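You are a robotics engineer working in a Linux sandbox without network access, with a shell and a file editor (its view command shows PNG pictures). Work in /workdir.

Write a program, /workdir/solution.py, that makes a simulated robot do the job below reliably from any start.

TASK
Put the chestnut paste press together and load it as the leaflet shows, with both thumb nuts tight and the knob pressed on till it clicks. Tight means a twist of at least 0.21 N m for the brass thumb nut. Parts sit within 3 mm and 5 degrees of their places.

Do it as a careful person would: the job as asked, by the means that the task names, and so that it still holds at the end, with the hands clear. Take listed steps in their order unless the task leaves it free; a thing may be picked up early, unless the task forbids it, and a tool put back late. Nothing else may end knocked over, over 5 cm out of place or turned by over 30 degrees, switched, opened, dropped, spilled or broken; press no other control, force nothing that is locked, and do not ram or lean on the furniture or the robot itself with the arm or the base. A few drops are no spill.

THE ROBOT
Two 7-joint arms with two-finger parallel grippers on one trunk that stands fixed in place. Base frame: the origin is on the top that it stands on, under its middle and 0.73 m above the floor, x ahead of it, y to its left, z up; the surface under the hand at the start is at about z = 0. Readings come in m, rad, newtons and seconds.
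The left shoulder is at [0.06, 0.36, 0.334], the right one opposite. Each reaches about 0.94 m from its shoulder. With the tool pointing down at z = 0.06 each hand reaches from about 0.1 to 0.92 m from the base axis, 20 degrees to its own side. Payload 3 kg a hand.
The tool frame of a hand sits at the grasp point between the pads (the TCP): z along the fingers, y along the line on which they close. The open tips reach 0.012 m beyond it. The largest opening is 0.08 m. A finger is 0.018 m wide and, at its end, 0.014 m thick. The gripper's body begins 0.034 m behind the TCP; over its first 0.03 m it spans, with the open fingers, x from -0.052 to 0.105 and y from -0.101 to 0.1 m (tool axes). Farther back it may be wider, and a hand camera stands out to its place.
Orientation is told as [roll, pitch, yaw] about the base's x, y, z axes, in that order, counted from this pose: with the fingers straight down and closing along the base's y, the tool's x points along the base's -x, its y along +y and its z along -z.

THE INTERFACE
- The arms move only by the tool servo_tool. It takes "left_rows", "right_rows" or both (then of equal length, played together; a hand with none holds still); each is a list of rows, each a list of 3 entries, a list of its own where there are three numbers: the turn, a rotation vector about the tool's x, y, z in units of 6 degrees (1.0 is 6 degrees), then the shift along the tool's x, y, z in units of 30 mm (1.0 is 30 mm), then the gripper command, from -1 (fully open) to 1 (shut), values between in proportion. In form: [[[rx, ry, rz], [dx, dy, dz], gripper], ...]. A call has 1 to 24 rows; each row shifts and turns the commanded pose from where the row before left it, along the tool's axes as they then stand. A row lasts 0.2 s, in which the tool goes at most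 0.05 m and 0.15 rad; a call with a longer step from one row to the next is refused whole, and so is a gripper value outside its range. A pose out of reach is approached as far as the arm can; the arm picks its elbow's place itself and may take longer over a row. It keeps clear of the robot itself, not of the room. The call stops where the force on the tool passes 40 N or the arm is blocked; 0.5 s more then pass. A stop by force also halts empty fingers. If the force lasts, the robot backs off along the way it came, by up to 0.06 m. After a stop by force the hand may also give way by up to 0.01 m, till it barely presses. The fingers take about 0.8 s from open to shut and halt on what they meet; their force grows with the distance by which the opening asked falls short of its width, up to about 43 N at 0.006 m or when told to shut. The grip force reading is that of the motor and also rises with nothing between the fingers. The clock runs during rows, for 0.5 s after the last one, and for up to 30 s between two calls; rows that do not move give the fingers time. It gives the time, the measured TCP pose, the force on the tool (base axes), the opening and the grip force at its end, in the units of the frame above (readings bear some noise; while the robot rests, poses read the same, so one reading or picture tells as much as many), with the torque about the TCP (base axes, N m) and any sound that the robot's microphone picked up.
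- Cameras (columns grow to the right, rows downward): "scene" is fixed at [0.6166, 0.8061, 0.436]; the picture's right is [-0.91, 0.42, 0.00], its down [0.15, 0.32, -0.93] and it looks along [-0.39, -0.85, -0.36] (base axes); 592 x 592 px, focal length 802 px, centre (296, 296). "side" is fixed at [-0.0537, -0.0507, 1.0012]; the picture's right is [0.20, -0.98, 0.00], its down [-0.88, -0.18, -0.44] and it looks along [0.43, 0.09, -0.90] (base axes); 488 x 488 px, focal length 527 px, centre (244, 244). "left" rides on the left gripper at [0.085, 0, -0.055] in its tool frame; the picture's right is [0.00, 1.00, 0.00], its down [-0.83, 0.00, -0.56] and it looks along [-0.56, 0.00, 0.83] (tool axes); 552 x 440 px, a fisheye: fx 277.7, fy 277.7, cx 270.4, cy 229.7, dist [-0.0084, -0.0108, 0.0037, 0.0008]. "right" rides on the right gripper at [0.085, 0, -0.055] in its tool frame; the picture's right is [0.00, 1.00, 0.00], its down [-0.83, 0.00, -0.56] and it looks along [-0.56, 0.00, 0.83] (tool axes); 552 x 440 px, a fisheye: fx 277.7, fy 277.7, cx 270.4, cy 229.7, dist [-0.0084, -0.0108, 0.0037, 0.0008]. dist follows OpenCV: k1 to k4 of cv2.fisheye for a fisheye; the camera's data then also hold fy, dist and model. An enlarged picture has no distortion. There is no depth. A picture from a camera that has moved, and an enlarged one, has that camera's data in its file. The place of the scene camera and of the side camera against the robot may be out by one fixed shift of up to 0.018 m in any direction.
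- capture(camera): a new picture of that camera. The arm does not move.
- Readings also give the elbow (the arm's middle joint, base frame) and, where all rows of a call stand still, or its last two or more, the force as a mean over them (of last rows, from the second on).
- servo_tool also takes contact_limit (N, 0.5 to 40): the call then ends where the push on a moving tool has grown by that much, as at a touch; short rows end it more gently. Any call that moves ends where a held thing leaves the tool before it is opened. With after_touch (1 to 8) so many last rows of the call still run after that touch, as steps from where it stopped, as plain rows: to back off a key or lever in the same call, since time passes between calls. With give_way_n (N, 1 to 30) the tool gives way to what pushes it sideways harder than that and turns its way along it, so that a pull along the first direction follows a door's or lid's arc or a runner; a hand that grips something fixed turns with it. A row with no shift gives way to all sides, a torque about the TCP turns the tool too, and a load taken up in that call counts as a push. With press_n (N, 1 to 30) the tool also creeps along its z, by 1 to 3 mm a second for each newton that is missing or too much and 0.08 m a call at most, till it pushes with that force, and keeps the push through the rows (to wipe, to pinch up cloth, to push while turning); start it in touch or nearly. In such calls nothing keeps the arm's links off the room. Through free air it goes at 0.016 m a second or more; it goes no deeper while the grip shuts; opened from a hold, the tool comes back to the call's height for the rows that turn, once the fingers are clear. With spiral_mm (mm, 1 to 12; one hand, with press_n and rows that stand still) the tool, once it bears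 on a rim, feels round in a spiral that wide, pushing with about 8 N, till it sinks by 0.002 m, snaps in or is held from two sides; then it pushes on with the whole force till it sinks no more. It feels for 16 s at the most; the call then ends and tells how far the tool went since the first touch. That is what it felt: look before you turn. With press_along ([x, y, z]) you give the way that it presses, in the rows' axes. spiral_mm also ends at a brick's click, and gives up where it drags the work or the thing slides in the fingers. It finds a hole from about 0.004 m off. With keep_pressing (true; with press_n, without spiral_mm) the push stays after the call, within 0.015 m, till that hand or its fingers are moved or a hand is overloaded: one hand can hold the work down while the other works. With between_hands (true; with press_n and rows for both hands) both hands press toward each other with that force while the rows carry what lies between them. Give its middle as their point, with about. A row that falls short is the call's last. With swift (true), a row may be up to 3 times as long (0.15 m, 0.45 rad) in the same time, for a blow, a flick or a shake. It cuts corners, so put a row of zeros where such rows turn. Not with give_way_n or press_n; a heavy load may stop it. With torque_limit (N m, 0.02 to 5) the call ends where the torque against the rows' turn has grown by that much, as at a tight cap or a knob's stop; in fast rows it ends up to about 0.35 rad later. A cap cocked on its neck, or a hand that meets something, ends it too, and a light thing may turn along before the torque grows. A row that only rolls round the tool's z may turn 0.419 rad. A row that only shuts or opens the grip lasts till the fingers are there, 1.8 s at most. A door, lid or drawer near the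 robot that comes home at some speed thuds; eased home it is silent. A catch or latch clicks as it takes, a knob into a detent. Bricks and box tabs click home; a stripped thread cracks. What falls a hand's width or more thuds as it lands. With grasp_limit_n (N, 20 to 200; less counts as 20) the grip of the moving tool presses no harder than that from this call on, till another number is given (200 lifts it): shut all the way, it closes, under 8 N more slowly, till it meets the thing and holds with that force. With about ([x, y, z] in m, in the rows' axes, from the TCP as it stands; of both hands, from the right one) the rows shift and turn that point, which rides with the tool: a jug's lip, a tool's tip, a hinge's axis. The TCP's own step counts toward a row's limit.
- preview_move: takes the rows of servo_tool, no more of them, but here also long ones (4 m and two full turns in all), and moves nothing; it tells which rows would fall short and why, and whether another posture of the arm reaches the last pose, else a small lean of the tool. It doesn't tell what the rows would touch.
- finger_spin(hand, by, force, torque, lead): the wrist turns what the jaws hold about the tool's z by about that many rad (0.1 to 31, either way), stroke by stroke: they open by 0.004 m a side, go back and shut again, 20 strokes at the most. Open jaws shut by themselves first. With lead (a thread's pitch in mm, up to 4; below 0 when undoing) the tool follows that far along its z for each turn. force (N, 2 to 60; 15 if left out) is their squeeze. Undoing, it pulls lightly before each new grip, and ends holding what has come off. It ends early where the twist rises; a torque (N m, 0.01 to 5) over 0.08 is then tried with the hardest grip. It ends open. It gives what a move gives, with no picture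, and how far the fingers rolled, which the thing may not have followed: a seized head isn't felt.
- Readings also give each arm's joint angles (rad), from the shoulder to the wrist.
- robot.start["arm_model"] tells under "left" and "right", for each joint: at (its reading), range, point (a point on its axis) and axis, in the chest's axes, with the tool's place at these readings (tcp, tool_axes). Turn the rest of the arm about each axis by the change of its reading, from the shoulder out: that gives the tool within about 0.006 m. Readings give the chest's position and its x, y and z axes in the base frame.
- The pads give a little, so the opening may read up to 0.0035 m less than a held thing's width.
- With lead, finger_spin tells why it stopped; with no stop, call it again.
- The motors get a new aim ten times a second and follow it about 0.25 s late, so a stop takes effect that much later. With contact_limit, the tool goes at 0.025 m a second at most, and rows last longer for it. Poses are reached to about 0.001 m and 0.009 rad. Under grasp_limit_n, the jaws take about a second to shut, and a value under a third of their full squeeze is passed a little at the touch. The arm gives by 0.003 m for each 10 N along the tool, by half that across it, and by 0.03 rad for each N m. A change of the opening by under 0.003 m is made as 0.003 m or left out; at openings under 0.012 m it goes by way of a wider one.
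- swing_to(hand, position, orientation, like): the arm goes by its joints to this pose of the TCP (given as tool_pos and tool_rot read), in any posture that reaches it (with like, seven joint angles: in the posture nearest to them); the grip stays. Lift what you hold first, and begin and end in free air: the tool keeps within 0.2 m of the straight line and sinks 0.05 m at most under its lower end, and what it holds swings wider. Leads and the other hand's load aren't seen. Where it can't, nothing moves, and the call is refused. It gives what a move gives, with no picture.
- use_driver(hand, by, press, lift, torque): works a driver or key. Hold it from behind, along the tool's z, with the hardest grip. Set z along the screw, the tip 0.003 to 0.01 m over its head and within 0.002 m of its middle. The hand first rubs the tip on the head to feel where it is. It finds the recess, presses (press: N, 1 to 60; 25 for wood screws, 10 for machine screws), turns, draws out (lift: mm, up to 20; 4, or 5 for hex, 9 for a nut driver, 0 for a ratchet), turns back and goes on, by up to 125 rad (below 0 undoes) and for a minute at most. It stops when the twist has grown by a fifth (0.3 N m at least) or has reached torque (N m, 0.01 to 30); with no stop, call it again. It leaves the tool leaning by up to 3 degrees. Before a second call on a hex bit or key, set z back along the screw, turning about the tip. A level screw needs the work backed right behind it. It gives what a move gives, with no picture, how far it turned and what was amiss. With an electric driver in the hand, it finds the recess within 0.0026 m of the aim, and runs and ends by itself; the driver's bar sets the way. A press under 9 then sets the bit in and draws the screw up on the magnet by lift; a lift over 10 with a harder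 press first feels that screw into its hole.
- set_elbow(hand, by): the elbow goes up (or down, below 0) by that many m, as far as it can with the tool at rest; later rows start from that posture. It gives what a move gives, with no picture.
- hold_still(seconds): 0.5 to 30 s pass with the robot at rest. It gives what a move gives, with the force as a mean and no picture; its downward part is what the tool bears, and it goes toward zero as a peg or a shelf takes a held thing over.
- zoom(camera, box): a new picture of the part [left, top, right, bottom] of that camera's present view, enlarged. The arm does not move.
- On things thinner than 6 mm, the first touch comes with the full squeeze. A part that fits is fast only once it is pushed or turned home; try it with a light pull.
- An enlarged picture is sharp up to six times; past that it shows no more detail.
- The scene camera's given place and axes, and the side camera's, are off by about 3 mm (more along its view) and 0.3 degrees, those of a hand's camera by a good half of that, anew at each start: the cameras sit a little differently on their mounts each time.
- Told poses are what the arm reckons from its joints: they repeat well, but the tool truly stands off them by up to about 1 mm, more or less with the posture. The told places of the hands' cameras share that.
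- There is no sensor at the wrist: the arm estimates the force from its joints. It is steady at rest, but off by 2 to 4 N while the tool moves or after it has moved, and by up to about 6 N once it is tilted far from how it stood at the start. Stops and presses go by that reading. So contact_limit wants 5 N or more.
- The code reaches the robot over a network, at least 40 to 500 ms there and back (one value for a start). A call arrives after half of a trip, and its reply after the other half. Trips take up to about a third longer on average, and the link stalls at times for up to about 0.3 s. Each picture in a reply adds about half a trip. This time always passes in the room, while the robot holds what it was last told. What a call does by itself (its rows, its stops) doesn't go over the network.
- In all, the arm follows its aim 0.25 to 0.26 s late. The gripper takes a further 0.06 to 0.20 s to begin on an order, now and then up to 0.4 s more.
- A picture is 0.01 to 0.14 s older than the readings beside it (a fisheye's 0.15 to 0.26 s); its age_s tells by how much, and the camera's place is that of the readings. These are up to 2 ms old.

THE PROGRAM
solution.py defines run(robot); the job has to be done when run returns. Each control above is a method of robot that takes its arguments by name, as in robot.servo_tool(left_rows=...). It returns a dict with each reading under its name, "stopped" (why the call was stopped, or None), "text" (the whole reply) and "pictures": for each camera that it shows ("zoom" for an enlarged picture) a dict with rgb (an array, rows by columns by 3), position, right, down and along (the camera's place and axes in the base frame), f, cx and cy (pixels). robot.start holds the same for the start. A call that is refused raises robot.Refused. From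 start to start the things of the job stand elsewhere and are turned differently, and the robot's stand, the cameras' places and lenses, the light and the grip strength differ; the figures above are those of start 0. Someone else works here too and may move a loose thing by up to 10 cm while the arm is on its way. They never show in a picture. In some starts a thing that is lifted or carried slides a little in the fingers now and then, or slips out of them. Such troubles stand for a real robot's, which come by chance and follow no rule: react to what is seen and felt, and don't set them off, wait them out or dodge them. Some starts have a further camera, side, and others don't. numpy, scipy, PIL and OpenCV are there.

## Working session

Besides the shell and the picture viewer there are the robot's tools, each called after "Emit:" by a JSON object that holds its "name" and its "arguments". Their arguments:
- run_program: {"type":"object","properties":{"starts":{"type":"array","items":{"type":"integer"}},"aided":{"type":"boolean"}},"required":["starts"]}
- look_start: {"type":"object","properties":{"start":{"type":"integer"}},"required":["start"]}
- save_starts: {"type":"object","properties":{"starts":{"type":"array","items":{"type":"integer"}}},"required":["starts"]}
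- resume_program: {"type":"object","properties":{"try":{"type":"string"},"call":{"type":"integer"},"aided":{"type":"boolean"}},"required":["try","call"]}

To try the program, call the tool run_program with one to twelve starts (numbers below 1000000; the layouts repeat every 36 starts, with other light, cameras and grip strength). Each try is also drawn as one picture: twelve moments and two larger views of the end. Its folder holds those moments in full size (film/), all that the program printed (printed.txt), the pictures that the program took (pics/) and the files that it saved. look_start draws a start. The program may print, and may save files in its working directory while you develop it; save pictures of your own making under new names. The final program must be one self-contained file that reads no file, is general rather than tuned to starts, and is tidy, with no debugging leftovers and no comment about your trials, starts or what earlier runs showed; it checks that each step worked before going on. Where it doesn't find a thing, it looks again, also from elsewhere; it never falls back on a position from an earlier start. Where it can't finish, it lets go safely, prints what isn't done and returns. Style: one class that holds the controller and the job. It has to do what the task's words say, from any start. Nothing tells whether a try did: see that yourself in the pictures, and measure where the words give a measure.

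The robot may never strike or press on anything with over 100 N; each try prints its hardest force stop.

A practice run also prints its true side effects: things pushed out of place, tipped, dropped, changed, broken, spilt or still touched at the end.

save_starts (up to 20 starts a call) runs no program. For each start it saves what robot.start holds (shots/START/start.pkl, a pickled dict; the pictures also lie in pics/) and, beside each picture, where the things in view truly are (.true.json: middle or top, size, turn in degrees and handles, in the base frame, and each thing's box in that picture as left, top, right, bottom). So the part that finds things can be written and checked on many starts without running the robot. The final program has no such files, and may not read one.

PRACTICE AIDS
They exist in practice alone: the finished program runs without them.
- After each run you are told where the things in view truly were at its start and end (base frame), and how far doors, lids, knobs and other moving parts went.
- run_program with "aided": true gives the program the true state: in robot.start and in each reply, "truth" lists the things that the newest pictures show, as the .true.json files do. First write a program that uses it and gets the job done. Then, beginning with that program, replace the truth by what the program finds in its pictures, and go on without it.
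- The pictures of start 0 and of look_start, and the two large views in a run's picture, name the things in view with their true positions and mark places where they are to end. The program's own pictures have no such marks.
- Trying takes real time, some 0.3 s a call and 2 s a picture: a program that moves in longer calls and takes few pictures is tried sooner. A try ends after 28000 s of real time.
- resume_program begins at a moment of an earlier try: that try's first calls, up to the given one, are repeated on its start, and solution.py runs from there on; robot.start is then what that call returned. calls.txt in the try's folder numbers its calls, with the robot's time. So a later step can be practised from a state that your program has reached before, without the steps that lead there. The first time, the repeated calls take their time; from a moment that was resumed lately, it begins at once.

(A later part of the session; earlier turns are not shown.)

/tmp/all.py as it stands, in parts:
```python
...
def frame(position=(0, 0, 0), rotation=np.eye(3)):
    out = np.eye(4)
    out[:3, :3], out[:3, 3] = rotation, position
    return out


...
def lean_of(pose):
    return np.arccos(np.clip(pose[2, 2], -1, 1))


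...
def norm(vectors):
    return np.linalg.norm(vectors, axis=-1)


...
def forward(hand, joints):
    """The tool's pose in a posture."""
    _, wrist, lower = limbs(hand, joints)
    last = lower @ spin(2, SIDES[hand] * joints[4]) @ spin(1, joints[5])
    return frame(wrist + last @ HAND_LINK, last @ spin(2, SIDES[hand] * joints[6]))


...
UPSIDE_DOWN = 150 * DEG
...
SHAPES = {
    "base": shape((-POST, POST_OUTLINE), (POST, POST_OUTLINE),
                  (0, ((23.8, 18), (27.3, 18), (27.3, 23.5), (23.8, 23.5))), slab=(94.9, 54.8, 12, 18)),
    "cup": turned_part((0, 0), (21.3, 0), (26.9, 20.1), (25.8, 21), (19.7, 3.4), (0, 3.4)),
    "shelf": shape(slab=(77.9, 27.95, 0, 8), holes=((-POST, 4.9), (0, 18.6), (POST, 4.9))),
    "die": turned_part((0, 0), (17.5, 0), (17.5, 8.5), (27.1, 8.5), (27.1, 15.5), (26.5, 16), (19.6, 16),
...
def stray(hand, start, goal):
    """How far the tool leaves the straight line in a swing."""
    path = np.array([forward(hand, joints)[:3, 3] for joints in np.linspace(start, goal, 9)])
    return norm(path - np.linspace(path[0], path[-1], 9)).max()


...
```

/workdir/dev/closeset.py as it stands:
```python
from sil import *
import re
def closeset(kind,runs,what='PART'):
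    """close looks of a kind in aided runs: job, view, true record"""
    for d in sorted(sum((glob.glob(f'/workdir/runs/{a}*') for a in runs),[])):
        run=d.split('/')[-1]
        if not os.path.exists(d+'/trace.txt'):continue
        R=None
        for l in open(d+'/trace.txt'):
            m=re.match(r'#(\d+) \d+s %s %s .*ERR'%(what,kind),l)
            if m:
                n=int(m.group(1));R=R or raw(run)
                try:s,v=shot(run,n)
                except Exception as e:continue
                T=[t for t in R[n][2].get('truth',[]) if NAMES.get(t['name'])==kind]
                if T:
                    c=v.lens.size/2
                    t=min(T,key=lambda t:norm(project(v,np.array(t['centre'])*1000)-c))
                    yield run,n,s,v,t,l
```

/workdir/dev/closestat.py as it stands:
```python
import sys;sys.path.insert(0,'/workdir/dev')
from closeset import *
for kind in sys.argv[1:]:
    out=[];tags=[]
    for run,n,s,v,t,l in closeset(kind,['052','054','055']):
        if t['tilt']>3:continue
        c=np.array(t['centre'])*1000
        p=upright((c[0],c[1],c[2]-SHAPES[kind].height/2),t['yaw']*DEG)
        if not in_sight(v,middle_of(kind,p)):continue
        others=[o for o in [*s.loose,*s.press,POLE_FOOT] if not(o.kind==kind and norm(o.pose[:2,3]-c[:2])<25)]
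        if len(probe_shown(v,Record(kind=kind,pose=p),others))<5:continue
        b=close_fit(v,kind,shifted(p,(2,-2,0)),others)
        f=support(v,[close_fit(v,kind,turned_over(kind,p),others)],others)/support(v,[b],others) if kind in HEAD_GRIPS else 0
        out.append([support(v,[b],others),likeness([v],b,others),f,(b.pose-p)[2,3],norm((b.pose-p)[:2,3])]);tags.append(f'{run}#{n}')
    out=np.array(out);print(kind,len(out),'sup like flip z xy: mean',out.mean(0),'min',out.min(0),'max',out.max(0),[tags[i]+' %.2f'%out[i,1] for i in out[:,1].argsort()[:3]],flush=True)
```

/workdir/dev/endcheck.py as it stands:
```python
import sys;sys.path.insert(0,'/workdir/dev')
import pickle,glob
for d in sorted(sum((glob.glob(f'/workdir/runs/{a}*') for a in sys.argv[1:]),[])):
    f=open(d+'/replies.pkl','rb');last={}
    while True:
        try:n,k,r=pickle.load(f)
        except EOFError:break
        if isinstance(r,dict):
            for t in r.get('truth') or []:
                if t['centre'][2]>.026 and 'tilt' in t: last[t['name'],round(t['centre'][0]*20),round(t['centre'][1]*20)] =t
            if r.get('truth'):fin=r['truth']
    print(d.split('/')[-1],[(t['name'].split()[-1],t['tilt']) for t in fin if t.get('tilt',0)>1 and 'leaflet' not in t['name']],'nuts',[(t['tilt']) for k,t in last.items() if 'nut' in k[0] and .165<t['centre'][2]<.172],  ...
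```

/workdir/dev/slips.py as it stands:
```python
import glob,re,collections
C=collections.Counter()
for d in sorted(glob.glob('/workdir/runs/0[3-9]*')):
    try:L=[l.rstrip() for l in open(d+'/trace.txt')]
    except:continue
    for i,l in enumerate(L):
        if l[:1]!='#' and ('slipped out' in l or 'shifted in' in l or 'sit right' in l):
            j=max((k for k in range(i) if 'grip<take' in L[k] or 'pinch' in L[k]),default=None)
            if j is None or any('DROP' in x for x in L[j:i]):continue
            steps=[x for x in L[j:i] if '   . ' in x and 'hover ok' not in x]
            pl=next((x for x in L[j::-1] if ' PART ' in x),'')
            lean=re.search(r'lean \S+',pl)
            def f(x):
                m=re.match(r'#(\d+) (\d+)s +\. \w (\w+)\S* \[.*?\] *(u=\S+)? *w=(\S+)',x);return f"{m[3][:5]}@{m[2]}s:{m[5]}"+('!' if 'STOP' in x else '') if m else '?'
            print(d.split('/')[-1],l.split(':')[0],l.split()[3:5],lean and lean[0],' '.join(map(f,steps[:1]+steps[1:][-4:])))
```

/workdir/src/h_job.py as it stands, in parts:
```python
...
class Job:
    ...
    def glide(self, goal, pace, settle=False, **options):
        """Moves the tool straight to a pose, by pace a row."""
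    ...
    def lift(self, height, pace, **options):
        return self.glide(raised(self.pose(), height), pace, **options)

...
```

```bash
cd /workdir && dev/e <<'EOF'
sub('H','''        if part.kind == "cup" and lean_of(part.pose) > UPSIDE_DOWN:
            self.lift(-8, 1, contact_limit=6)  # Only its rim, down on the table, gives a hold.
''','''        if SHAPES[part.kind].slab or part.kind == "cup" and lean_of(part.pose) > UPSIDE_DOWN:
            self.glide(tool @ frame((0, 0, 7)), 1, contact_limit=6)  # Thin edges are held as deep as can be.
''')
sub('H','''        """Swings from one posture to another. Close to itself the robot only lets the tool glide."""
        pose = forward(self.hand, goal)
        if stray(self.hand, start, goal) < 140:
''','''        """Swings from one posture to another; with a load in short swings, which don't fling it if it
        slips. Close to itself the robot only lets the tool glide."""
        pose = forward(self.hand, goal)
        way = norm((pose - forward(self.hand, start))[:3, 3])
        if stray(self.hand, start, goal) < 140 and (way < 60 or not self.load):
''')
EOF
```

```text
(no output)
```

Emit:
{"name": "run_program", "arguments": {"starts": [55,73,78,84], "aided": true}}

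```text
start 55: the program ran to its end; ended at 2915 s after 1616 calls; force stops 0; side effects: none; picture: runs/057_start55/film.png
truly, at the start (base frame, m): press base middle [0.277, 0.014, 0.089], turned -91.0 degrees; catch cup middle [0.103, 0.037, 0.01], turned 74.0 degrees; barrel shelf middle [0.244, 0.232, 0.019], turned -5.0 degrees; perforated die middle [0.159, -0.252, 0.015], turned 8.0 degrees; red seal ring middle [0.419, -0.041, 0.004], turned -49.0 degrees; clear barrel middle [0.282, -0.276, 0.025], turned 100.0 degrees; chestnut paste roll middle [0.353, -0.33, 0.018], turned -60.0 degrees; piston middle [0.55, -0.212, 0.043], turned -137.0 degrees; long sleeve middle [0.414, 0.182, 0.053], turned -77.0 degrees; long sleeve middle [0.427, 0.127, 0.053], turned -77.0 degrees; top bar middle [0.251, 0.317, 0.02], turned -5.0 degrees; guide bush middle [0.446, -0.379, 0.009], turned 120.0 degrees; brass thumb nut middle [0.253, -0.336, 0.007], turned 11.0 degrees; brass thumb nut middle [0.299, -0.414, 0.007], turned -85.0 degrees; round knob middle [0.407, -0.24, 0.013], turned 131.0 degrees; press leaflet middle [0.59, 0.069, 0.133], turned -88.0 degrees
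truly, at the end (base frame, m): press base middle [0.278, 0.014, 0.089], turned -91.0 degrees; catch cup middle [0.277, 0.013, 0.028], turned -106.0 degrees; barrel shelf middle [0.277, 0.014, 0.066], turned -91.0 degrees; perforated die middle [0.277, 0.014, 0.077], turned 14.0 degrees; red seal ring middle [0.277, 0.015, 0.082], turned -159.0 degrees; clear barrel middle [0.278, 0.014, 0.11], turned 29.0 degrees; chestnut paste roll middle [0.277, 0.013, 0.109], turned -41.0 degrees; piston middle [0.278, 0.014, 0.169], turned 131.0 degrees; long sleeve middle [0.277, -0.048, 0.111], turned -153.0 degrees; long sleeve middle [0.287, -0.034, 0.111], turned -145.0 degrees; top bar middle [0.251, 0.317, 0.02], turned -5.0 degrees; guide bush middle [0.446, -0.379, 0.009], turned 120.0 degrees; brass thumb nut middle [0.253, -0.336, 0.007], turned 11.0 degrees; brass thumb nut middle [0.299, -0.414, 0.007], turned -85.0 degrees; round knob middle [0.407, -0.24, 0.013], turned 131.0 degrees
truly, parts that move: window sash turns from 0 (shut) to 80 (open) degrees: 0 at the start, 0 to 0 on the way, 0 at the end
shelf: it has slipped out of the fingers
die: the die is not where it was
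barrel: it has slipped out of the fingers
sleeve: it is not to be seen in its place
sleeve: the sleeve does not go in
sleeve: the sleeve does not go in
sleeve: the sleeve does not go in
sleeve: it has slipped out of the fingers
sleeve: it has slipped out of the fingers
sleeve: no hand can bring it to its place
sleeve: no hand can bring it to its place
sleeve: no hand can bring it to its place
sleeve: no hand can bring it to its place
Not done: sleeve, bar, bush, nut, nut, knob

start 73: the program ran to its end; ended at 1477 s after 1024 calls; force stops 0; side effects: none; picture: runs/057_start73/film.png
truly, at the start (base frame, m): press base middle [0.165, 0.045, 0.089], turned 1.0 degrees; catch cup middle [0.262, -0.338, 0.01], turned -131.0 degrees; barrel shelf middle [0.253, 0.195, 0.019], turned 33.0 degrees; perforated die middle [0.059, -0.124, 0.015], turned -2.0 degrees; red seal ring middle [0.582, -0.226, 0.004], turned 171.0 degrees; clear barrel middle [0.403, 0.058, 0.025], turned -77.0 degrees; chestnut paste roll middle [0.178, -0.186, 0.018], turned 105.0 degrees; piston middle [0.532, -0.144, 0.043], turned 49.0 degrees; long sleeve middle [0.408, 0.365, 0.053], turned -109.0 degrees; long sleeve middle [0.39, 0.312, 0.053], turned -109.0 degrees; top bar middle [0.207, 0.268, 0.02], turned 33.0 degrees; guide bush middle [0.272, -0.113, 0.009], turned 11.0 degrees; brass thumb nut middle [0.369, -0.249, 0.007], turned 13.0 degrees; brass thumb nut middle [0.356, -0.172, 0.007], turned -77.0 degrees; round knob middle [0.325, 0.065, 0.013], turned 173.0 degrees; press leaflet middle [0.576, 0.14, 0.133], turned -90.0 degrees
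truly, at the end (base frame, m): press base middle [0.166, 0.045, 0.089], turned 1.0 degrees; catch cup middle [0.167, 0.045, 0.028], turned -121.0 degrees; barrel shelf middle [0.166, 0.045, 0.066], turned 1.0 degrees; perforated die middle [0.167, 0.044, 0.077], turned 86.0 degrees; red seal ring middle [0.167, 0.043, 0.081], turned -81.0 degrees; clear barrel middle [0.166, 0.045, 0.11], turned 4.0 degrees; chestnut paste roll middle [0.165, 0.047, 0.109], turned 85.0 degrees; piston middle [0.166, 0.045, 0.169], turned 70.0 degrees; long sleeve middle [0.228, 0.046, 0.111], turned -150.0 degrees; long sleeve middle [0.104, 0.045, 0.111], turned -15.0 degrees; top bar middle [0.166, 0.045, 0.157], turned 1.0 degrees; guide bush middle [0.166, 0.045, 0.161], turned -14.0 degrees; brass thumb nut middle [0.228, 0.046, 0.169], turned 11.0 degrees; brass thumb nut middle [0.104, 0.045, 0.169], turned -106.0 degrees; round knob middle [0.166, 0.045, 0.215], turned 145.0 degrees
truly, parts that move: window sash turns from 0 (shut) to 80 (open) degrees: 0 at the start, 0 to 0 on the way, 0 at the end
ring: the ring is not where it was
nut: it has slipped out of the fingers

start 78: the program ran to its end; ended at 1728 s after 1204 calls; force stops 0; side effects: none; picture: runs/057_start78/film.png
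truly, at the start (base frame, m): press base middle [0.285, 0.318, 0.089], turned 3.0 degrees; catch cup middle [0.105, 0.203, 0.01], turned 176.0 degrees; barrel shelf middle [0.208, 0.483, 0.019], turned -7.0 degrees; perforated die middle [0.183, -0.119, 0.015], turned -113.0 degrees; red seal ring middle [0.085, 0.105, 0.004], turned 32.0 degrees; clear barrel middle [0.317, -0.006, 0.025], turned -177.0 degrees; chestnut paste roll middle [0.293, 0.116, 0.018], turned 12.0 degrees; piston middle [0.293, -0.153, 0.043], turned 67.0 degrees; long sleeve middle [0.382, 0.479, 0.053], turned -75.0 degrees; long sleeve middle [0.396, 0.425, 0.053], turned -75.0 degrees; top bar middle [0.218, 0.568, 0.02], turned -7.0 degrees; guide bush middle [0.538, 0.007, 0.009], turned 117.0 degrees; brass thumb nut middle [0.346, -0.079, 0.007], turned 69.0 degrees; brass thumb nut middle [0.54, 0.065, 0.007], turned -131.0 degrees; round knob middle [0.323, 0.188, 0.013], turned -10.0 degrees; peg block middle [0.389, 0.452, 0.015], turned -75.0 degrees
truly, at the end (base frame, m): press base middle [0.285, 0.318, 0.089], turned 3.0 degrees; catch cup middle [0.285, 0.318, 0.028], turned -130.0 degrees; barrel shelf middle [0.285, 0.318, 0.066], turned -177.0 degrees; perforated die middle [0.285, 0.317, 0.077], turned 20.0 degrees; red seal ring middle [0.285, 0.317, 0.081], turned 77.0 degrees; clear barrel middle [0.285, 0.317, 0.11], turned 177.0 degrees; chestnut paste roll middle [0.284, 0.318, 0.109], turned 46.0 degrees; piston middle [0.285, 0.318, 0.169], turned 131.0 degrees; long sleeve middle [0.223, 0.315, 0.111], turned 39.0 degrees; long sleeve middle [0.347, 0.321, 0.111], turned -102.0 degrees; top bar middle [0.285, 0.318, 0.157], turned 3.0 degrees; guide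 bush middle [0.285, 0.318, 0.161], turned -160.0 degrees; brass thumb nut middle [0.223, 0.315, 0.169], turned 140.0 degrees; brass thumb nut middle [0.347, 0.322, 0.169], turned -126.0 degrees; round knob middle [0.285, 0.318, 0.215], turned -7.0 degrees
truly, parts that move: window sash turns from 0 (shut) to 80 (open) degrees: 0 at the start, 0 to 0 on the way, 0 at the end
ring: the ring is not where it was
barrel: it has slipped out of the fingers

start 84: the program ran to its end; ended at 1656 s after 1066 calls; force stops 0; side effects: none; picture: runs/057_start84/film.png
truly, at the start (base frame, m): press base middle [0.319, 0.141, 0.089], turned 4.0 degrees; catch cup middle [0.072, 0.188, 0.01], turned -98.0 degrees; barrel shelf middle [0.261, 0.372, 0.019], turned 14.0 degrees; perforated die middle [0.306, -0.073, 0.015], turned 161.0 degrees; red seal ring middle [0.124, 0.006, 0.004], turned -42.0 degrees; clear barrel middle [0.52, -0.139, 0.025], turned -57.0 degrees; chestnut paste roll middle [0.216, 0.253, 0.018], turned -44.0 degrees; piston middle [0.304, -0.149, 0.043], turned -27.0 degrees; long sleeve middle [0.42, 0.415, 0.053], turned -96.0 degrees; long sleeve middle [0.414, 0.359, 0.053], turned -96.0 degrees; top bar middle [0.24, 0.455, 0.02], turned 14.0 degrees; guide bush middle [0.203, -0.042, 0.009], turned 142.0 degrees; brass thumb nut middle [0.331, 0.013, 0.007], turned -82.0 degrees; brass thumb nut middle [0.313, -0.241, 0.007], turned 43.0 degrees; round knob middle [0.151, -0.238, 0.013], turned 30.0 degrees; press leaflet middle [0.583, 0.154, 0.133], turned -90.0 degrees
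truly, at the end (base frame, m): press base middle [0.317, 0.141, 0.089], turned 4.0 degrees; catch cup middle [0.317, 0.14, 0.028], turned -35.0 degrees; barrel shelf middle [0.317, 0.141, 0.066], turned 4.0 degrees; perforated die middle [0.318, 0.14, 0.077], turned -95.0 degrees; red seal ring middle [0.318, 0.14, 0.081], turned -7.0 degrees; clear barrel middle [0.318, 0.141, 0.11], turned 137.0 degrees; chestnut paste roll middle [0.318, 0.141, 0.109], turned -51.0 degrees; piston middle [0.318, 0.142, 0.169], turned 35.0 degrees; long sleeve middle [0.378, 0.146, 0.111], turned -59.0 degrees; long sleeve middle [0.256, 0.136, 0.111], turned -93.0 degrees; top bar middle [0.318, 0.142, 0.157], turned -176.0 degrees; guide bush middle [0.318, 0.142, 0.161], turned 96.0 degrees; brass thumb nut middle [0.255, 0.137, 0.169], turned -105.0 degrees; brass thumb nut middle [0.379, 0.145, 0.169], turned 10.0 degrees; round knob middle [0.318, 0.142, 0.215], turned -25.0 degrees
bar: the bar does not go in
```

```bash
cd /workdir && python3 dev/story.py 057 && python3 dev/endcheck.py 057; grep -n "SURVEY" runs/057_start55/trace.txt | cut -c1-80; awk '/===== sleeve/{f=1} f' runs/057_start55/trace.txt | grep -v "survey\|swing_straight<swing" | cut -c1-230 | head -120
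```

```text
== 057_start55
   shelf | 11.8 r0 | !slip | #164 S (247,172,L14):0.67 | 20.8 r14
   die | 12.9 l0 | hover | 22.6 l24 R | 3.4 l0 | !gone | #294 S (508,384):0.77 | 3.7 l0
   barrel | 2.5 l0 | !slip | #415 S (282,-275):0.53 | 3.6 l0
   sleeve | 4.5 l0 | 4.3 l0 | !it is not to be seen in its place | #665 S (414,181):0.69 (27,261):0.33 | 4.5 l0 | inf | !the sleeve does not go in | #805 S (310,-226):0.69 (22,260):0.30 | 5.3 l0 | inf | !the sleeve does not go in | #933 S (331,-209):0.68 (27,261):0.29 | 6.5 l0 | inf | !the sleeve does not go in | !slip | #1053 S (389,-94,L90):0.39 (-15,263,L82):0.32 | 18.0 r0 R | inf | #1142 S (304,-304,L89):0.43 (62,260,L82):0.31 | 4.2 l0 R | inf | #1241 S (360,240):0.69 (64,262,L96):0.32 | 5.2 r0 | inf | !slip | #1322 S (360,240):0.69 (-12,263,L81):0.32 | 4.6 r0 | inf | #1442 S (27,261):0.31 | inf | ROOM None cpu 166 | !no hand can bring it to its place | #1499 S (22,261):0.31 | inf | ROOM None cpu 163 | !no hand can bring it to its place | #1556 S (27,260):0.35 | inf | ROOM None cpu 167 | !no hand can bring it to its place | #1613 S (27,260):0.32 | inf | ROOM None cpu 150 | !no hand can bring it to its place | !Not done: sleeve, bar, bush, nut, nut, knob
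== 057_start73
   ring | 7.3 r0 | !gone | #211 S (639,-208):0.83 | 21.2 l24 R | 6.5 r1
   nut | 4.6 l0 | !slip | #669 S (370,-251):0.81 (250,-208):0.78 | 5.2 l0 | 3.6 l0
== 057_start78
   ring | 7.5 r12 | !gone | #281 S (176,138):0.92 | 4.7 r0
   barrel | 1.9 r0 | !slip | #369 S (348,43):0.51 | 2.3 r0
== 057_start84
   bar | 18.1 l24 R | 3.4 l0 | !the bar does not go in | #574 S (330,-90):0.79 | 3.0 r0
057_start55 [] nuts [] [{}]
057_start73 [] nuts [0, 0] [{}]
057_start78 [] nuts [0, 0] [{}]
057_start84 [] nuts [0, 0] [{}]
21:#34 36s SURVEY cpu 33 base [277.5  14. ] 89 shelf(245,232):0.70 bar(251,317):
146:#164 257s SURVEY cpu 33 base [277.5  13.9] 89 bar(252,317):0.74 ring(419,-41
275:#294 492s SURVEY cpu 26 base [277.2  14. ] 89 bar(252,318):0.74 ring(419,-41
393:#415 683s SURVEY cpu 32 base [277.1  14.2] 89 bar(252,318):0.74 paste(352,-3
637:#665 1066s SURVEY cpu 80 base [277.4  13.9] 89 bar(252,317):0.73 bush(445,-3
762:#805 1309s SURVEY cpu 84 base [277.3  13.8] 89 bar(252,317):0.73 bush(445,-3
875:#933 1540s SURVEY cpu 82 base [277.3  14. ] 89 bar(252,318):0.73 bush(445,-3
978:#1053 1763s SURVEY cpu 272 base [277.3  13.8] 89 bar(252,317):0.73 bush(445,
1047:#1142 1939s SURVEY cpu 175 base [277.4  13.8] 89 bar(252,317):0.73 bush(445
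1126:#1241 2131s SURVEY cpu 181 base [277.4  13.9] 89 bar(252,318):0.73 bush(445
1185:#1322 2299s SURVEY cpu 174 base [277.4  13.8] 89 bar(252,317):0.73 bush(445
1291:#1442 2513s SURVEY cpu 81 base [277.5  14.1] 89 bar(252,318):0.73 bush(445,
1329:#1499 2636s SURVEY cpu 80 base [277.4  13.9] 89 bar(252,317):0.73 bush(445,
1367:#1556 2756s SURVEY cpu 84 base [277.4  13.9] 89 bar(252,317):0.73 bush(445,
1405:#1613 2878s SURVEY cpu 79 base [277.4  14. ] 89 bar(252,318):0.73 bush(445,
#542 885s rss 476 ===== sleeve
#542 885s PLAN sleeve cost 4.5 left tilt 0 pick 1.1 put 3.4  cpu 2
#542 885s PLAN sleeve cost 4.3 left tilt 0 pick 0.9 put 3.4  cpu 2
#543 891s   . l grip [277.6  14.2 277.9]  w=29.7 F [ 1.7 -0.6  0.1]   
#545 893s   . l hover [426.7 126.2 351.2]  w=29.7 F [ 1.2 -1.1  1. ]   
#546 893s   . hover ok l [426.6 126.7  95. ] 0.9 [ 0.6 -0.4  0.   2.4  0.   1.1 -0.5] [ 0.6  0.2 -0.   2.6  0.   0.4 -0.5]
#547 893s PART sleeve moved [ 0.8 -0.4  0. ] like 0.86 ERR sleeve [-0.8 -0.1  0. ] lean 0.1/0
#548 896s   . l go_down<take [426.3 126.6 155. ]  w=29.7 F [ 1.1 -0.4  0.4]   
#549 898s   . l go_down<take [427.3 126.3 131.2]  w=29.7 F [2.  0.3 1.2]   
#550 898s PART sleeve moved [-0.8 -0.3  0. ] like 0.82 ERR sleeve [-0.6 -1.   0. ] lean 0.1/0
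#551 900s   . l take [426.9 125.5 110.7]  w=29.7 F [0.4 0.6 0.1]   
#552 901s   . l take [426.2 126.9  95.4]  w=29.7 F [0.4 0.8 2.9]   
#553 903s   . l grip<take [426.2 126.8  95.5]  w=16.0 F [0.5 0.7 3.2]   
#554 906s   . l rise<fit_in [425.  127.3 351.6] u=268.1 w=16.0 F [ 0.1 -0.2 -1. ]   
#559 911s   . l hover<bring [276.6 -48.8 350.4] u=266.9 w=16.0 F [0.8 2.4 1.5]   
#560 911s   . hover ok l [276.6 -48.5 153. ] 3.4 [ 1.1 -0.3 -0.   2.3 -0.   1.1 -1. ] [ 1.1  0.1  0.   2.5 -0.   0.6 -1. ]
#561 911s LOAD sleeve change [-11.2  -1.    7.4] [0.  0.1 0. ] sup 0.61 ERR sleeve [-12.4  -1.9  -7.5] lean 0.4/0 | prior sleeve [-1.2 -0.9 -0. ] lean 0.3/0
#561 911s PRESS 8 moved [ 0.3 -1.6 -0.9] -0.0 sup 0.74 ERR base [-1.2  0.9 -0.9] lean 0.5/0 dyaw 0.4 REL [-11.2  -2.8   6.5]
#562 913s   . l go_down<look_over_seat [283.2 -39.  323. ] u=232.0 w=16.0 F [-0.3  0.6  0.1]   
#563 914s   . l go_down<look_over_seat [283.4 -39.3 298.7] u=207.7 w=16.0 F [ 1.5 -1.   1.1]   
#564 914s LOAD sleeve change [-0.3 -0.2 -0.3] [-0.   0.7 -0. ] sup 0.38 ERR sleeve [-11.9  -1.2  -6.8] lean 0.6/0 | prior sleeve [-12.1  -1.1  -7.1] lean 0.2/0
#564 914s PRESS 3 moved [0.2 0.5 0.3] -0.2 sup 0.50 ERR base [-0.7  1.  -0.6] lean 0.4/0 dyaw 0.1 REL [-11.2  -2.2   6.2]
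#565 916s   . l pass_gate<insert [282.5 -39.5 281. ] u=190.2 w=16.0 F [ 0.3 -0.2  1. ]   
#566 918s   . l pass_gate<insert [282.2 -39.4 274.2] u=183.3 w=16.0 F [1.1 0.4 2.1]   
#567 919s   . l pass_gate<insert [283.7 -39.9 271.6] u=180.8 w=16.0 F [1.7 1.8 1.2]   
#568 920s   . l pass_gate<insert [282.7 -39.7 270.4] u=179.6 w=16.0 F [0.9 0.2 1.4]   
#569 921s   . l lower_to<pass_gate [282.8 -40.  262.8] u=172.0 w=16.0 F [-0.3  0.9  1.3]   
#570 922s   . l slide_home<insert [282.8 -40.  262.8] u=172.0 w=16.0 F [-0.3  0.8  1.2]   
#571 923s   . l lower_to<slide_home [283.4 -40.8 261.3] u=170.5 w=16.0 F [1.4 1.5 2.6]  STOP  the force on the tool changed by as much as was asked; the  
#572 924s   . l lower_to<slide_home [283.5 -41.3 261.1] u=170.3 w=16.0 F [1.9 0.4 2.9]  STOP  the force on the tool changed by as much as was asked; the  
#573 926s   . l lower_to<slide_home [283.3 -41.3 261. ] u=170.2 w=16.0 F [-0.4  0.5  0.6]  STOP  the force on the tool changed by as much as was asked; the  
#574 928s   . l insert<fit_in [283.3 -40.5 288.9] u=198.1 w=16.0 F [2.  0.9 1.2]   
#575 929s   . l go_down<look_over_seat [283.3 -39.1 298.4] u=207.6 w=16.0 F [ 2.  -0.8 -1. ]   
#576 929s LOAD sleeve change [ 2.4 -0.  -2.8] [-0.6  0.6 -0. ] sup 0.49 ERR sleeve [-9.7 -0.3 -4.8] lean 0.7/2 | prior sleeve [-12.5  -0.7  -7.6] lean 0.2/2
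#576 929s PRESS 3 moved [-0.3  0.5  0.2] 0.1 sup 0.42 ERR base [-0.5  0.5 -0.4] lean 0.3/0 dyaw 0.3 REL [-9.2 -0.8  4.4]
#577 931s   . l pass_gate<insert [280.1 -42.1 278.6] u=190.5 w=16.0 F [0.1 0.5 1.9]   
#578 932s   . l pass_gate<insert [279.9 -42.  271.3] u=183.2 w=16.0 F [0.9 1.  2.4]   
#579 934s   . l pass_gate<insert [280.4 -40.9 269.7] u=181.6 w=16.0 F [0.6 2.3 2.8]   
#580 934s   . l pass_gate<insert [280.9 -42.2 267.3] u=179.2 w=16.0 F [1.1 0.7 2.9]   
#581 936s   . l lower_to<pass_gate [280.6 -42.4 261.1] u=173.0 w=16.0 F [2.1 2.2 7.1]   
#582 938s   . l pass_gate<insert [280.8 -42.2 268.9] u=180.8 w=16.0 F [-0.1  0.7 -0.7]   
#583 939s   . l pass_gate<insert [280.9 -40.5 267.4] u=179.3 w=16.0 F [ 0.2 -0.4  0.8]   
#584 941s   . l lower_to<pass_gate [281.4 -40.8 260.9] u=172.8 w=16.0 F [-0.2  0.7  3.2]   
#585 942s   . l slide_home<insert [282.1 -41.1 261. ] u=172.9 w=16.0 F [-0.7  0.5  3.8]   
#586 943s   . l lower_to<slide_home [282.3 -41.4 260.9] u=172.8 w=16.0 F [ 1.  -0.2  1. ]  STOP  the force on the tool changed by as much as was asked; the  
#587 944s   . l lower_to<slide_home [282.5 -41.3 260.9] u=172.8 w=16.0 F [0.7 0.7 1.9]  STOP  the force on the tool changed by as much as was asked; the  
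#588 945s   . l lower_to<slide_home [282.3 -41.4 260.9] u=172.8 w=16.0 F [0.2 0.8 0.7]  STOP  the force on the tool changed by as much as was asked; the  
#589 947s   . l insert<fit_in [281.4 -40.8 285.8] u=197.7 w=16.0 F [-0.1  0.2  0.6]   
#590 948s   . l go_down<look_over_seat [280.5 -41.  296. ] u=207.9 w=16.0 F [2.2 0.8 0.9]   
#591 948s LOAD sleeve change [ 0.7  0.  -1. ] [-0.1  0.4  0. ] sup 0.54 ERR sleeve [-9.1 -0.1 -3.9] lean 0.4/2 | prior sleeve [-10.1  -0.2  -4.8] lean 0.2/2
#591 948s PRESS 3 moved [-0.1  0.3  0.2] 0.2 sup 0.49 ERR base [-0.3  0.3 -0.2] lean 0.3/0 dyaw 0.4 REL [-8.8 -0.4  3.6]
#592 951s   . l pass_gate<insert [279.5 -42.9 276.6] u=189.4 w=16.0 F [ 1.7 -0.1  1.4]   
#593 952s   . l pass_gate<insert [279.5 -43.  271.5] u=184.3 w=16.0 F [0.2 0.9 1.5]   
#594 953s   . l pass_gate<insert [279.5 -42.7 269. ] u=181.8 w=16.0 F [0.7 0.4 3.2]   
#595 954s   . l pass_gate<insert [279.5 -43.  265.9] u=178.7 w=16.0 F [ 2.4 -2.   1.8]   
#596 956s   . l lower_to<pass_gate [279.8 -42.7 260.8] u=173.6 w=16.0 F [ 2.3 -0.6  3.6]  STOP  the force on the tool changed by as much as was asked; the  
#597 957s   . l pass_gate<insert [279.8 -42.3 270. ] u=182.8 w=16.0 F [1.7 0.1 0.7]   
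#598 958s   . l pass_gate<insert [281.3 -41.9 268.5] u=181.3 w=16.0 F [0.8 0.3 0.2]   
#599 959s   . l pass_gate<insert [281.2 -41.9 267.2] u=180.1 w=16.0 F [ 0.5 -0.1  0.4]   
#600 961s   . l lower_to<pass_gate [282.8 -41.3 257.6] u=170.5 w=16.0 F [ 0.3  1.5 -1.2]   
#601 962s   . l slide_home<insert [282.8 -41.3 257.9] u=170.8 w=16.0 F [ 0.3  1.5 -1.1]   
#602 967s   . l lower_to<slide_home [284.2 -38.5 162.2] u=75.1 w=16.0 F [4.5 5.3 2.5]   
#603 968s   . l lower_to<slide_home [283.9 -38.3 156.7] u=69.6 w=16.0 F [3.2 5.9 2.7]   
#604 970s   . l grip<let_go [283.9 -38.3 156.4]  w=25.9 F [-0.1  0.5  0.9]   
#605 971s   . l let_go<fit_in [282.7 -40.4 171.5]  w=25.9 F [ 0.9 -1.  -0.9]   
#606 973s   . l fit_in [282.5 -39.7 216.3]  w=25.9 F [ 2.1 -0.7  2.4]   
#607 973s SEAT sleeve NONE
#608 976s   . l rise<inspect [281.9 -40.5 277.5]  w=25.9 F [ 1.2  0.1 -0.6]   
sleeve: it is not to be seen in its place
#609 976s   . l grip<free_hand [281.9 -40.6 277.3]  w=34.0 F [ 1.4 -0.3 -0.4]   
#665 1066s SURVEY cpu 80 base [277.4  13.9] 89 bar(252,317):0.73 bush(445,-378):0.90 nut(299,-413):0.78 nut(253,-335):0.74 knob(406,-240):0.75 sleeve(414,181):0.69 sleeve(27,261):0.33
#665 1066s rss 622 ===== sleeve
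#666 1098s   . l grip<search_seat [430.9  30.8 366.1]  w=47.5 F [2.2 0.2 0.5]   
#668 1101s   . l hover<search_seat [276.7 -47.7 350.9]  w=47.5 F [2.8 0.4 1.9]   
#669 1101s   . hover ok l [276.6 -48.1 213. ] 0.7 [ 1.1 -0.3  0.   2.3  0.   1.1 -0.8] [ 1.1 -0.1  0.   2.5  0.   0.7 -0.8]
#670 1103s   . l go_down<search_seat [276.7 -48.1 236.5]  w=47.5 F [1.3 1.  2.6]   
#671 1104s   . l go_down<search_seat [276.7 -48.5 213.4]  w=47.5 F [2.9 0.2 2.2]   
#672 1104s SEAT sleeve NONE
#673 1107s   . l rise<inspect [276.6 -48.4 277.1]  w=47.5 F [ 1.1 -0.4  1.9]   
#673 1107s PLAN sleeve cost 4.5 left tilt 0 pick 1.1 put 3.4  cpu 2
#673 1107s PLAN sleeve cost inf  cpu 0
#674 1110s   . l grip [276.8 -48.5 276.8]  w=29.5 F [ 0.6 -1.2  1.4]   
#676 1113s   . l hover [413.9 181.6 350.6]  w=29.5 F [-0.1 -0.6  2.1]   
#677 1113s   . hover ok l [413.9 181.3  95. ] 1.1 [ 0.5 -0.5  0.   2.5  0.   1.1 -0.9] [ 0.5  0.1 -0.   2.7  0.   0.3 -0.9]
#678 1113s PART sleeve moved [ 0.3 -0.4  0. ] like 0.86 ERR sleeve [-1. -0. -0.] lean 0.1/0
#679 1116s   . l go_down<take [414.  180.8 155.9]  w=29.5 F [0.4 0.1 1.6]   
#680 1117s   . l go_down<take [414.3 180.3 130.9]  w=29.5 F [ 0.5 -0.9  0.7]   
#681 1117s PART sleeve moved [-0.3  0.   0. ] like 0.84 ERR sleeve [-0.9 -0.4 -0. ] lean 0.1/0
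#682 1119s   . l take [414.  181.3 110.7]  w=29.5 F [1.7 2.3 3.1]   
#683 1121s   . l take [413.5 181.4  95. ]  w=29.5 F [ 0.1 -1.1  2.1]   
#684 1122s   . l grip<take [413.5 181.3  95.2]  w=16.9 F [ 0.1 -1.1  2.2]   
#685 1125s   . l rise<fit_in [412.3 181.7 351.3] u=268.1 w=16.9 F [ 0.9 -0.8 -1.3]   
#694 1134s   . l hover<bring [275.8 -49.  350.9] u=267.7 w=16.9 F [ 2.2 -0.3  1.6]   
#695 1134s   . hover ok l [275.7 -48.7 153. ] 3.4 [ 1.1 -0.3  0.   2.3  0.   1.1 -1. ] [ 1.1  0.1 -0.   2.5  0.   0.6 -1. ]
#696 1134s LOAD sleeve change [-10.7  -0.4   6.7] [ 0.4 -0.1  0. ] sup 0.61 ERR sleeve [-11.5  -1.2  -7. ] lean 0.4/1 | prior sleeve [-0.7 -0.5 -0.3] lean 0.3/1
#696 1134s PRESS 8 moved [ 0.7 -1.6 -0. ] 0.0 sup 0.70 ERR base [-1.6  0.4 -1. ] lean 0.4/0 dyaw 0.4 REL [-9.9 -1.6  6. ]
#697 1136s   . l go_down<look_over_seat [283.5 -39.7 321.4] u=231.4 w=16.9 F [-0.1 -1.4  1.2]   
#698 1138s   . l go_down<look_over_seat [282.3 -40.  297.8] u=207.9 w=16.9 F [ 0.9  0.  -0.1]   
#699 1138s LOAD sleeve change [-0.5 -0.1  0. ] [ 0.1  0.5 -0. ] sup 0.40 ERR sleeve [-11.4  -1.4  -7.3] lean 0.8/0 | prior sleeve [-11.3  -1.2  -7.2] lean 0.4/0
#699 1138s PRESS 3 moved [-0.2  0.5  0. ] -0.1 sup 0.42 ERR base [-1.3 -0.  -1. ] lean 0.4/0 dyaw 0.3 REL [-10.1  -1.3   6.3]
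#700 1140s   . l pass_gate<insert [283.5 -40.2 280.8] u=190.8 w=16.9 F [1.1 1.  1.6]   
#701 1141s   . l pass_gate<insert [282.4 -39.4 273.3] u=183.3 w=16.9 F [ 1.8 -0.7  1.4]   
#702 1142s   . l pass_gate<insert [282.6 -39.7 271. ] u=181.0 w=16.9 F [1.4 1.6 2.7]   
#703 1143s   . l pass_gate<insert [283.6 -41.2 270.1] u=180.0 w=16.9 F [1.  2.4 2.8]   
#704 1145s   . l lower_to<pass_gate [283.7 -40.2 260.8] u=170.7 w=16.9 F [1.5 0.5 2.5]   
#705 1145s   . l slide_home<insert [283.7 -41.1 260.8] u=170.7 w=16.9 F [1.8 1.4 3.5]   
#706 1148s   . l lower_to<slide_home [284.2 -41.7 234.9] u=144.8 w=16.9 F [0.8 1.3 0.7]  STOP  the force on the tool changed by as much as was asked; the  
#707 1149s   . l lower_to<slide_home [284.  -41.4 234.7] u=144.6 w=16.9 F [0.5 0.3 4. ]  STOP  the force on the tool changed by as much as was asked; the  
#708 1150s   . l lower_to<slide_home [284.  -41.7 234.7] u=144.6 w=16.9 F [0.1 0.  3. ]  STOP  the force on the tool changed by as much as was asked; the  
#709 1153s   . l insert<fit_in [282.9 -40.5 288.3] u=198.2 w=16.9 F [1.2 0.7 1.8]   
#710 1155s   . l go_down<look_over_seat [283.3 -39.8 297.6] u=207.5 w=16.9 F [ 2.3 -0.5  2.6]   
#711 1155s LOAD sleeve change [-0.  -0.4 -0.1] [-0.  -0.4  0. ] sup 0.37 ERR sleeve [-13.9  -1.5  -7.2] lean 0.6/3 | prior sleeve [-13.6  -1.1  -7.3] lean 0.3/3
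#711 1155s PRESS 3 moved [-0.1  0.4  0.1] -0.0 sup 0.32 ERR base [-1.1 -0.3 -0.8] lean 0.4/0 dyaw 0.2 REL [-12.8  -1.2   6.4]
#712 1157s   . l pass_gate<insert [283.7 -39.6 280. ] u=190.2 w=16.9 F [0.3 0.5 0.7]   
#713 1158s   . l pass_gate<insert [282.6 -39.5 273.8] u=183.9 w=16.9 F [0.7 0.4 0. ]   
#714 1159s   . l pass_gate<insert [283.4 -38.9 271.3] u=181.4 w=16.9 F [0.9 1.  1.2]   
#715 1160s   . l pass_gate<insert [284.  -39.5 269.8] u=180.0 w=16.9 F [ 1.4 -0.9  0.2]   
#716 1162s   . l lower_to<pass_gate [283.9 -39.4 260.6] u=170.8 w=16.9 F [0.5 0.  1.6]   
#717 1162s   . l slide_home<insert [283.7 -40.4 260.1] u=170.3 w=16.9 F [ 0.1 -0.1  2. ]   
#718 1165s   . l lower_to<slide_home [284.3 -40.5 234.4] u=144.6 w=16.9 F [2.  1.2 2.9]  STOP  the force on the tool changed by as much as was asked; the  
```

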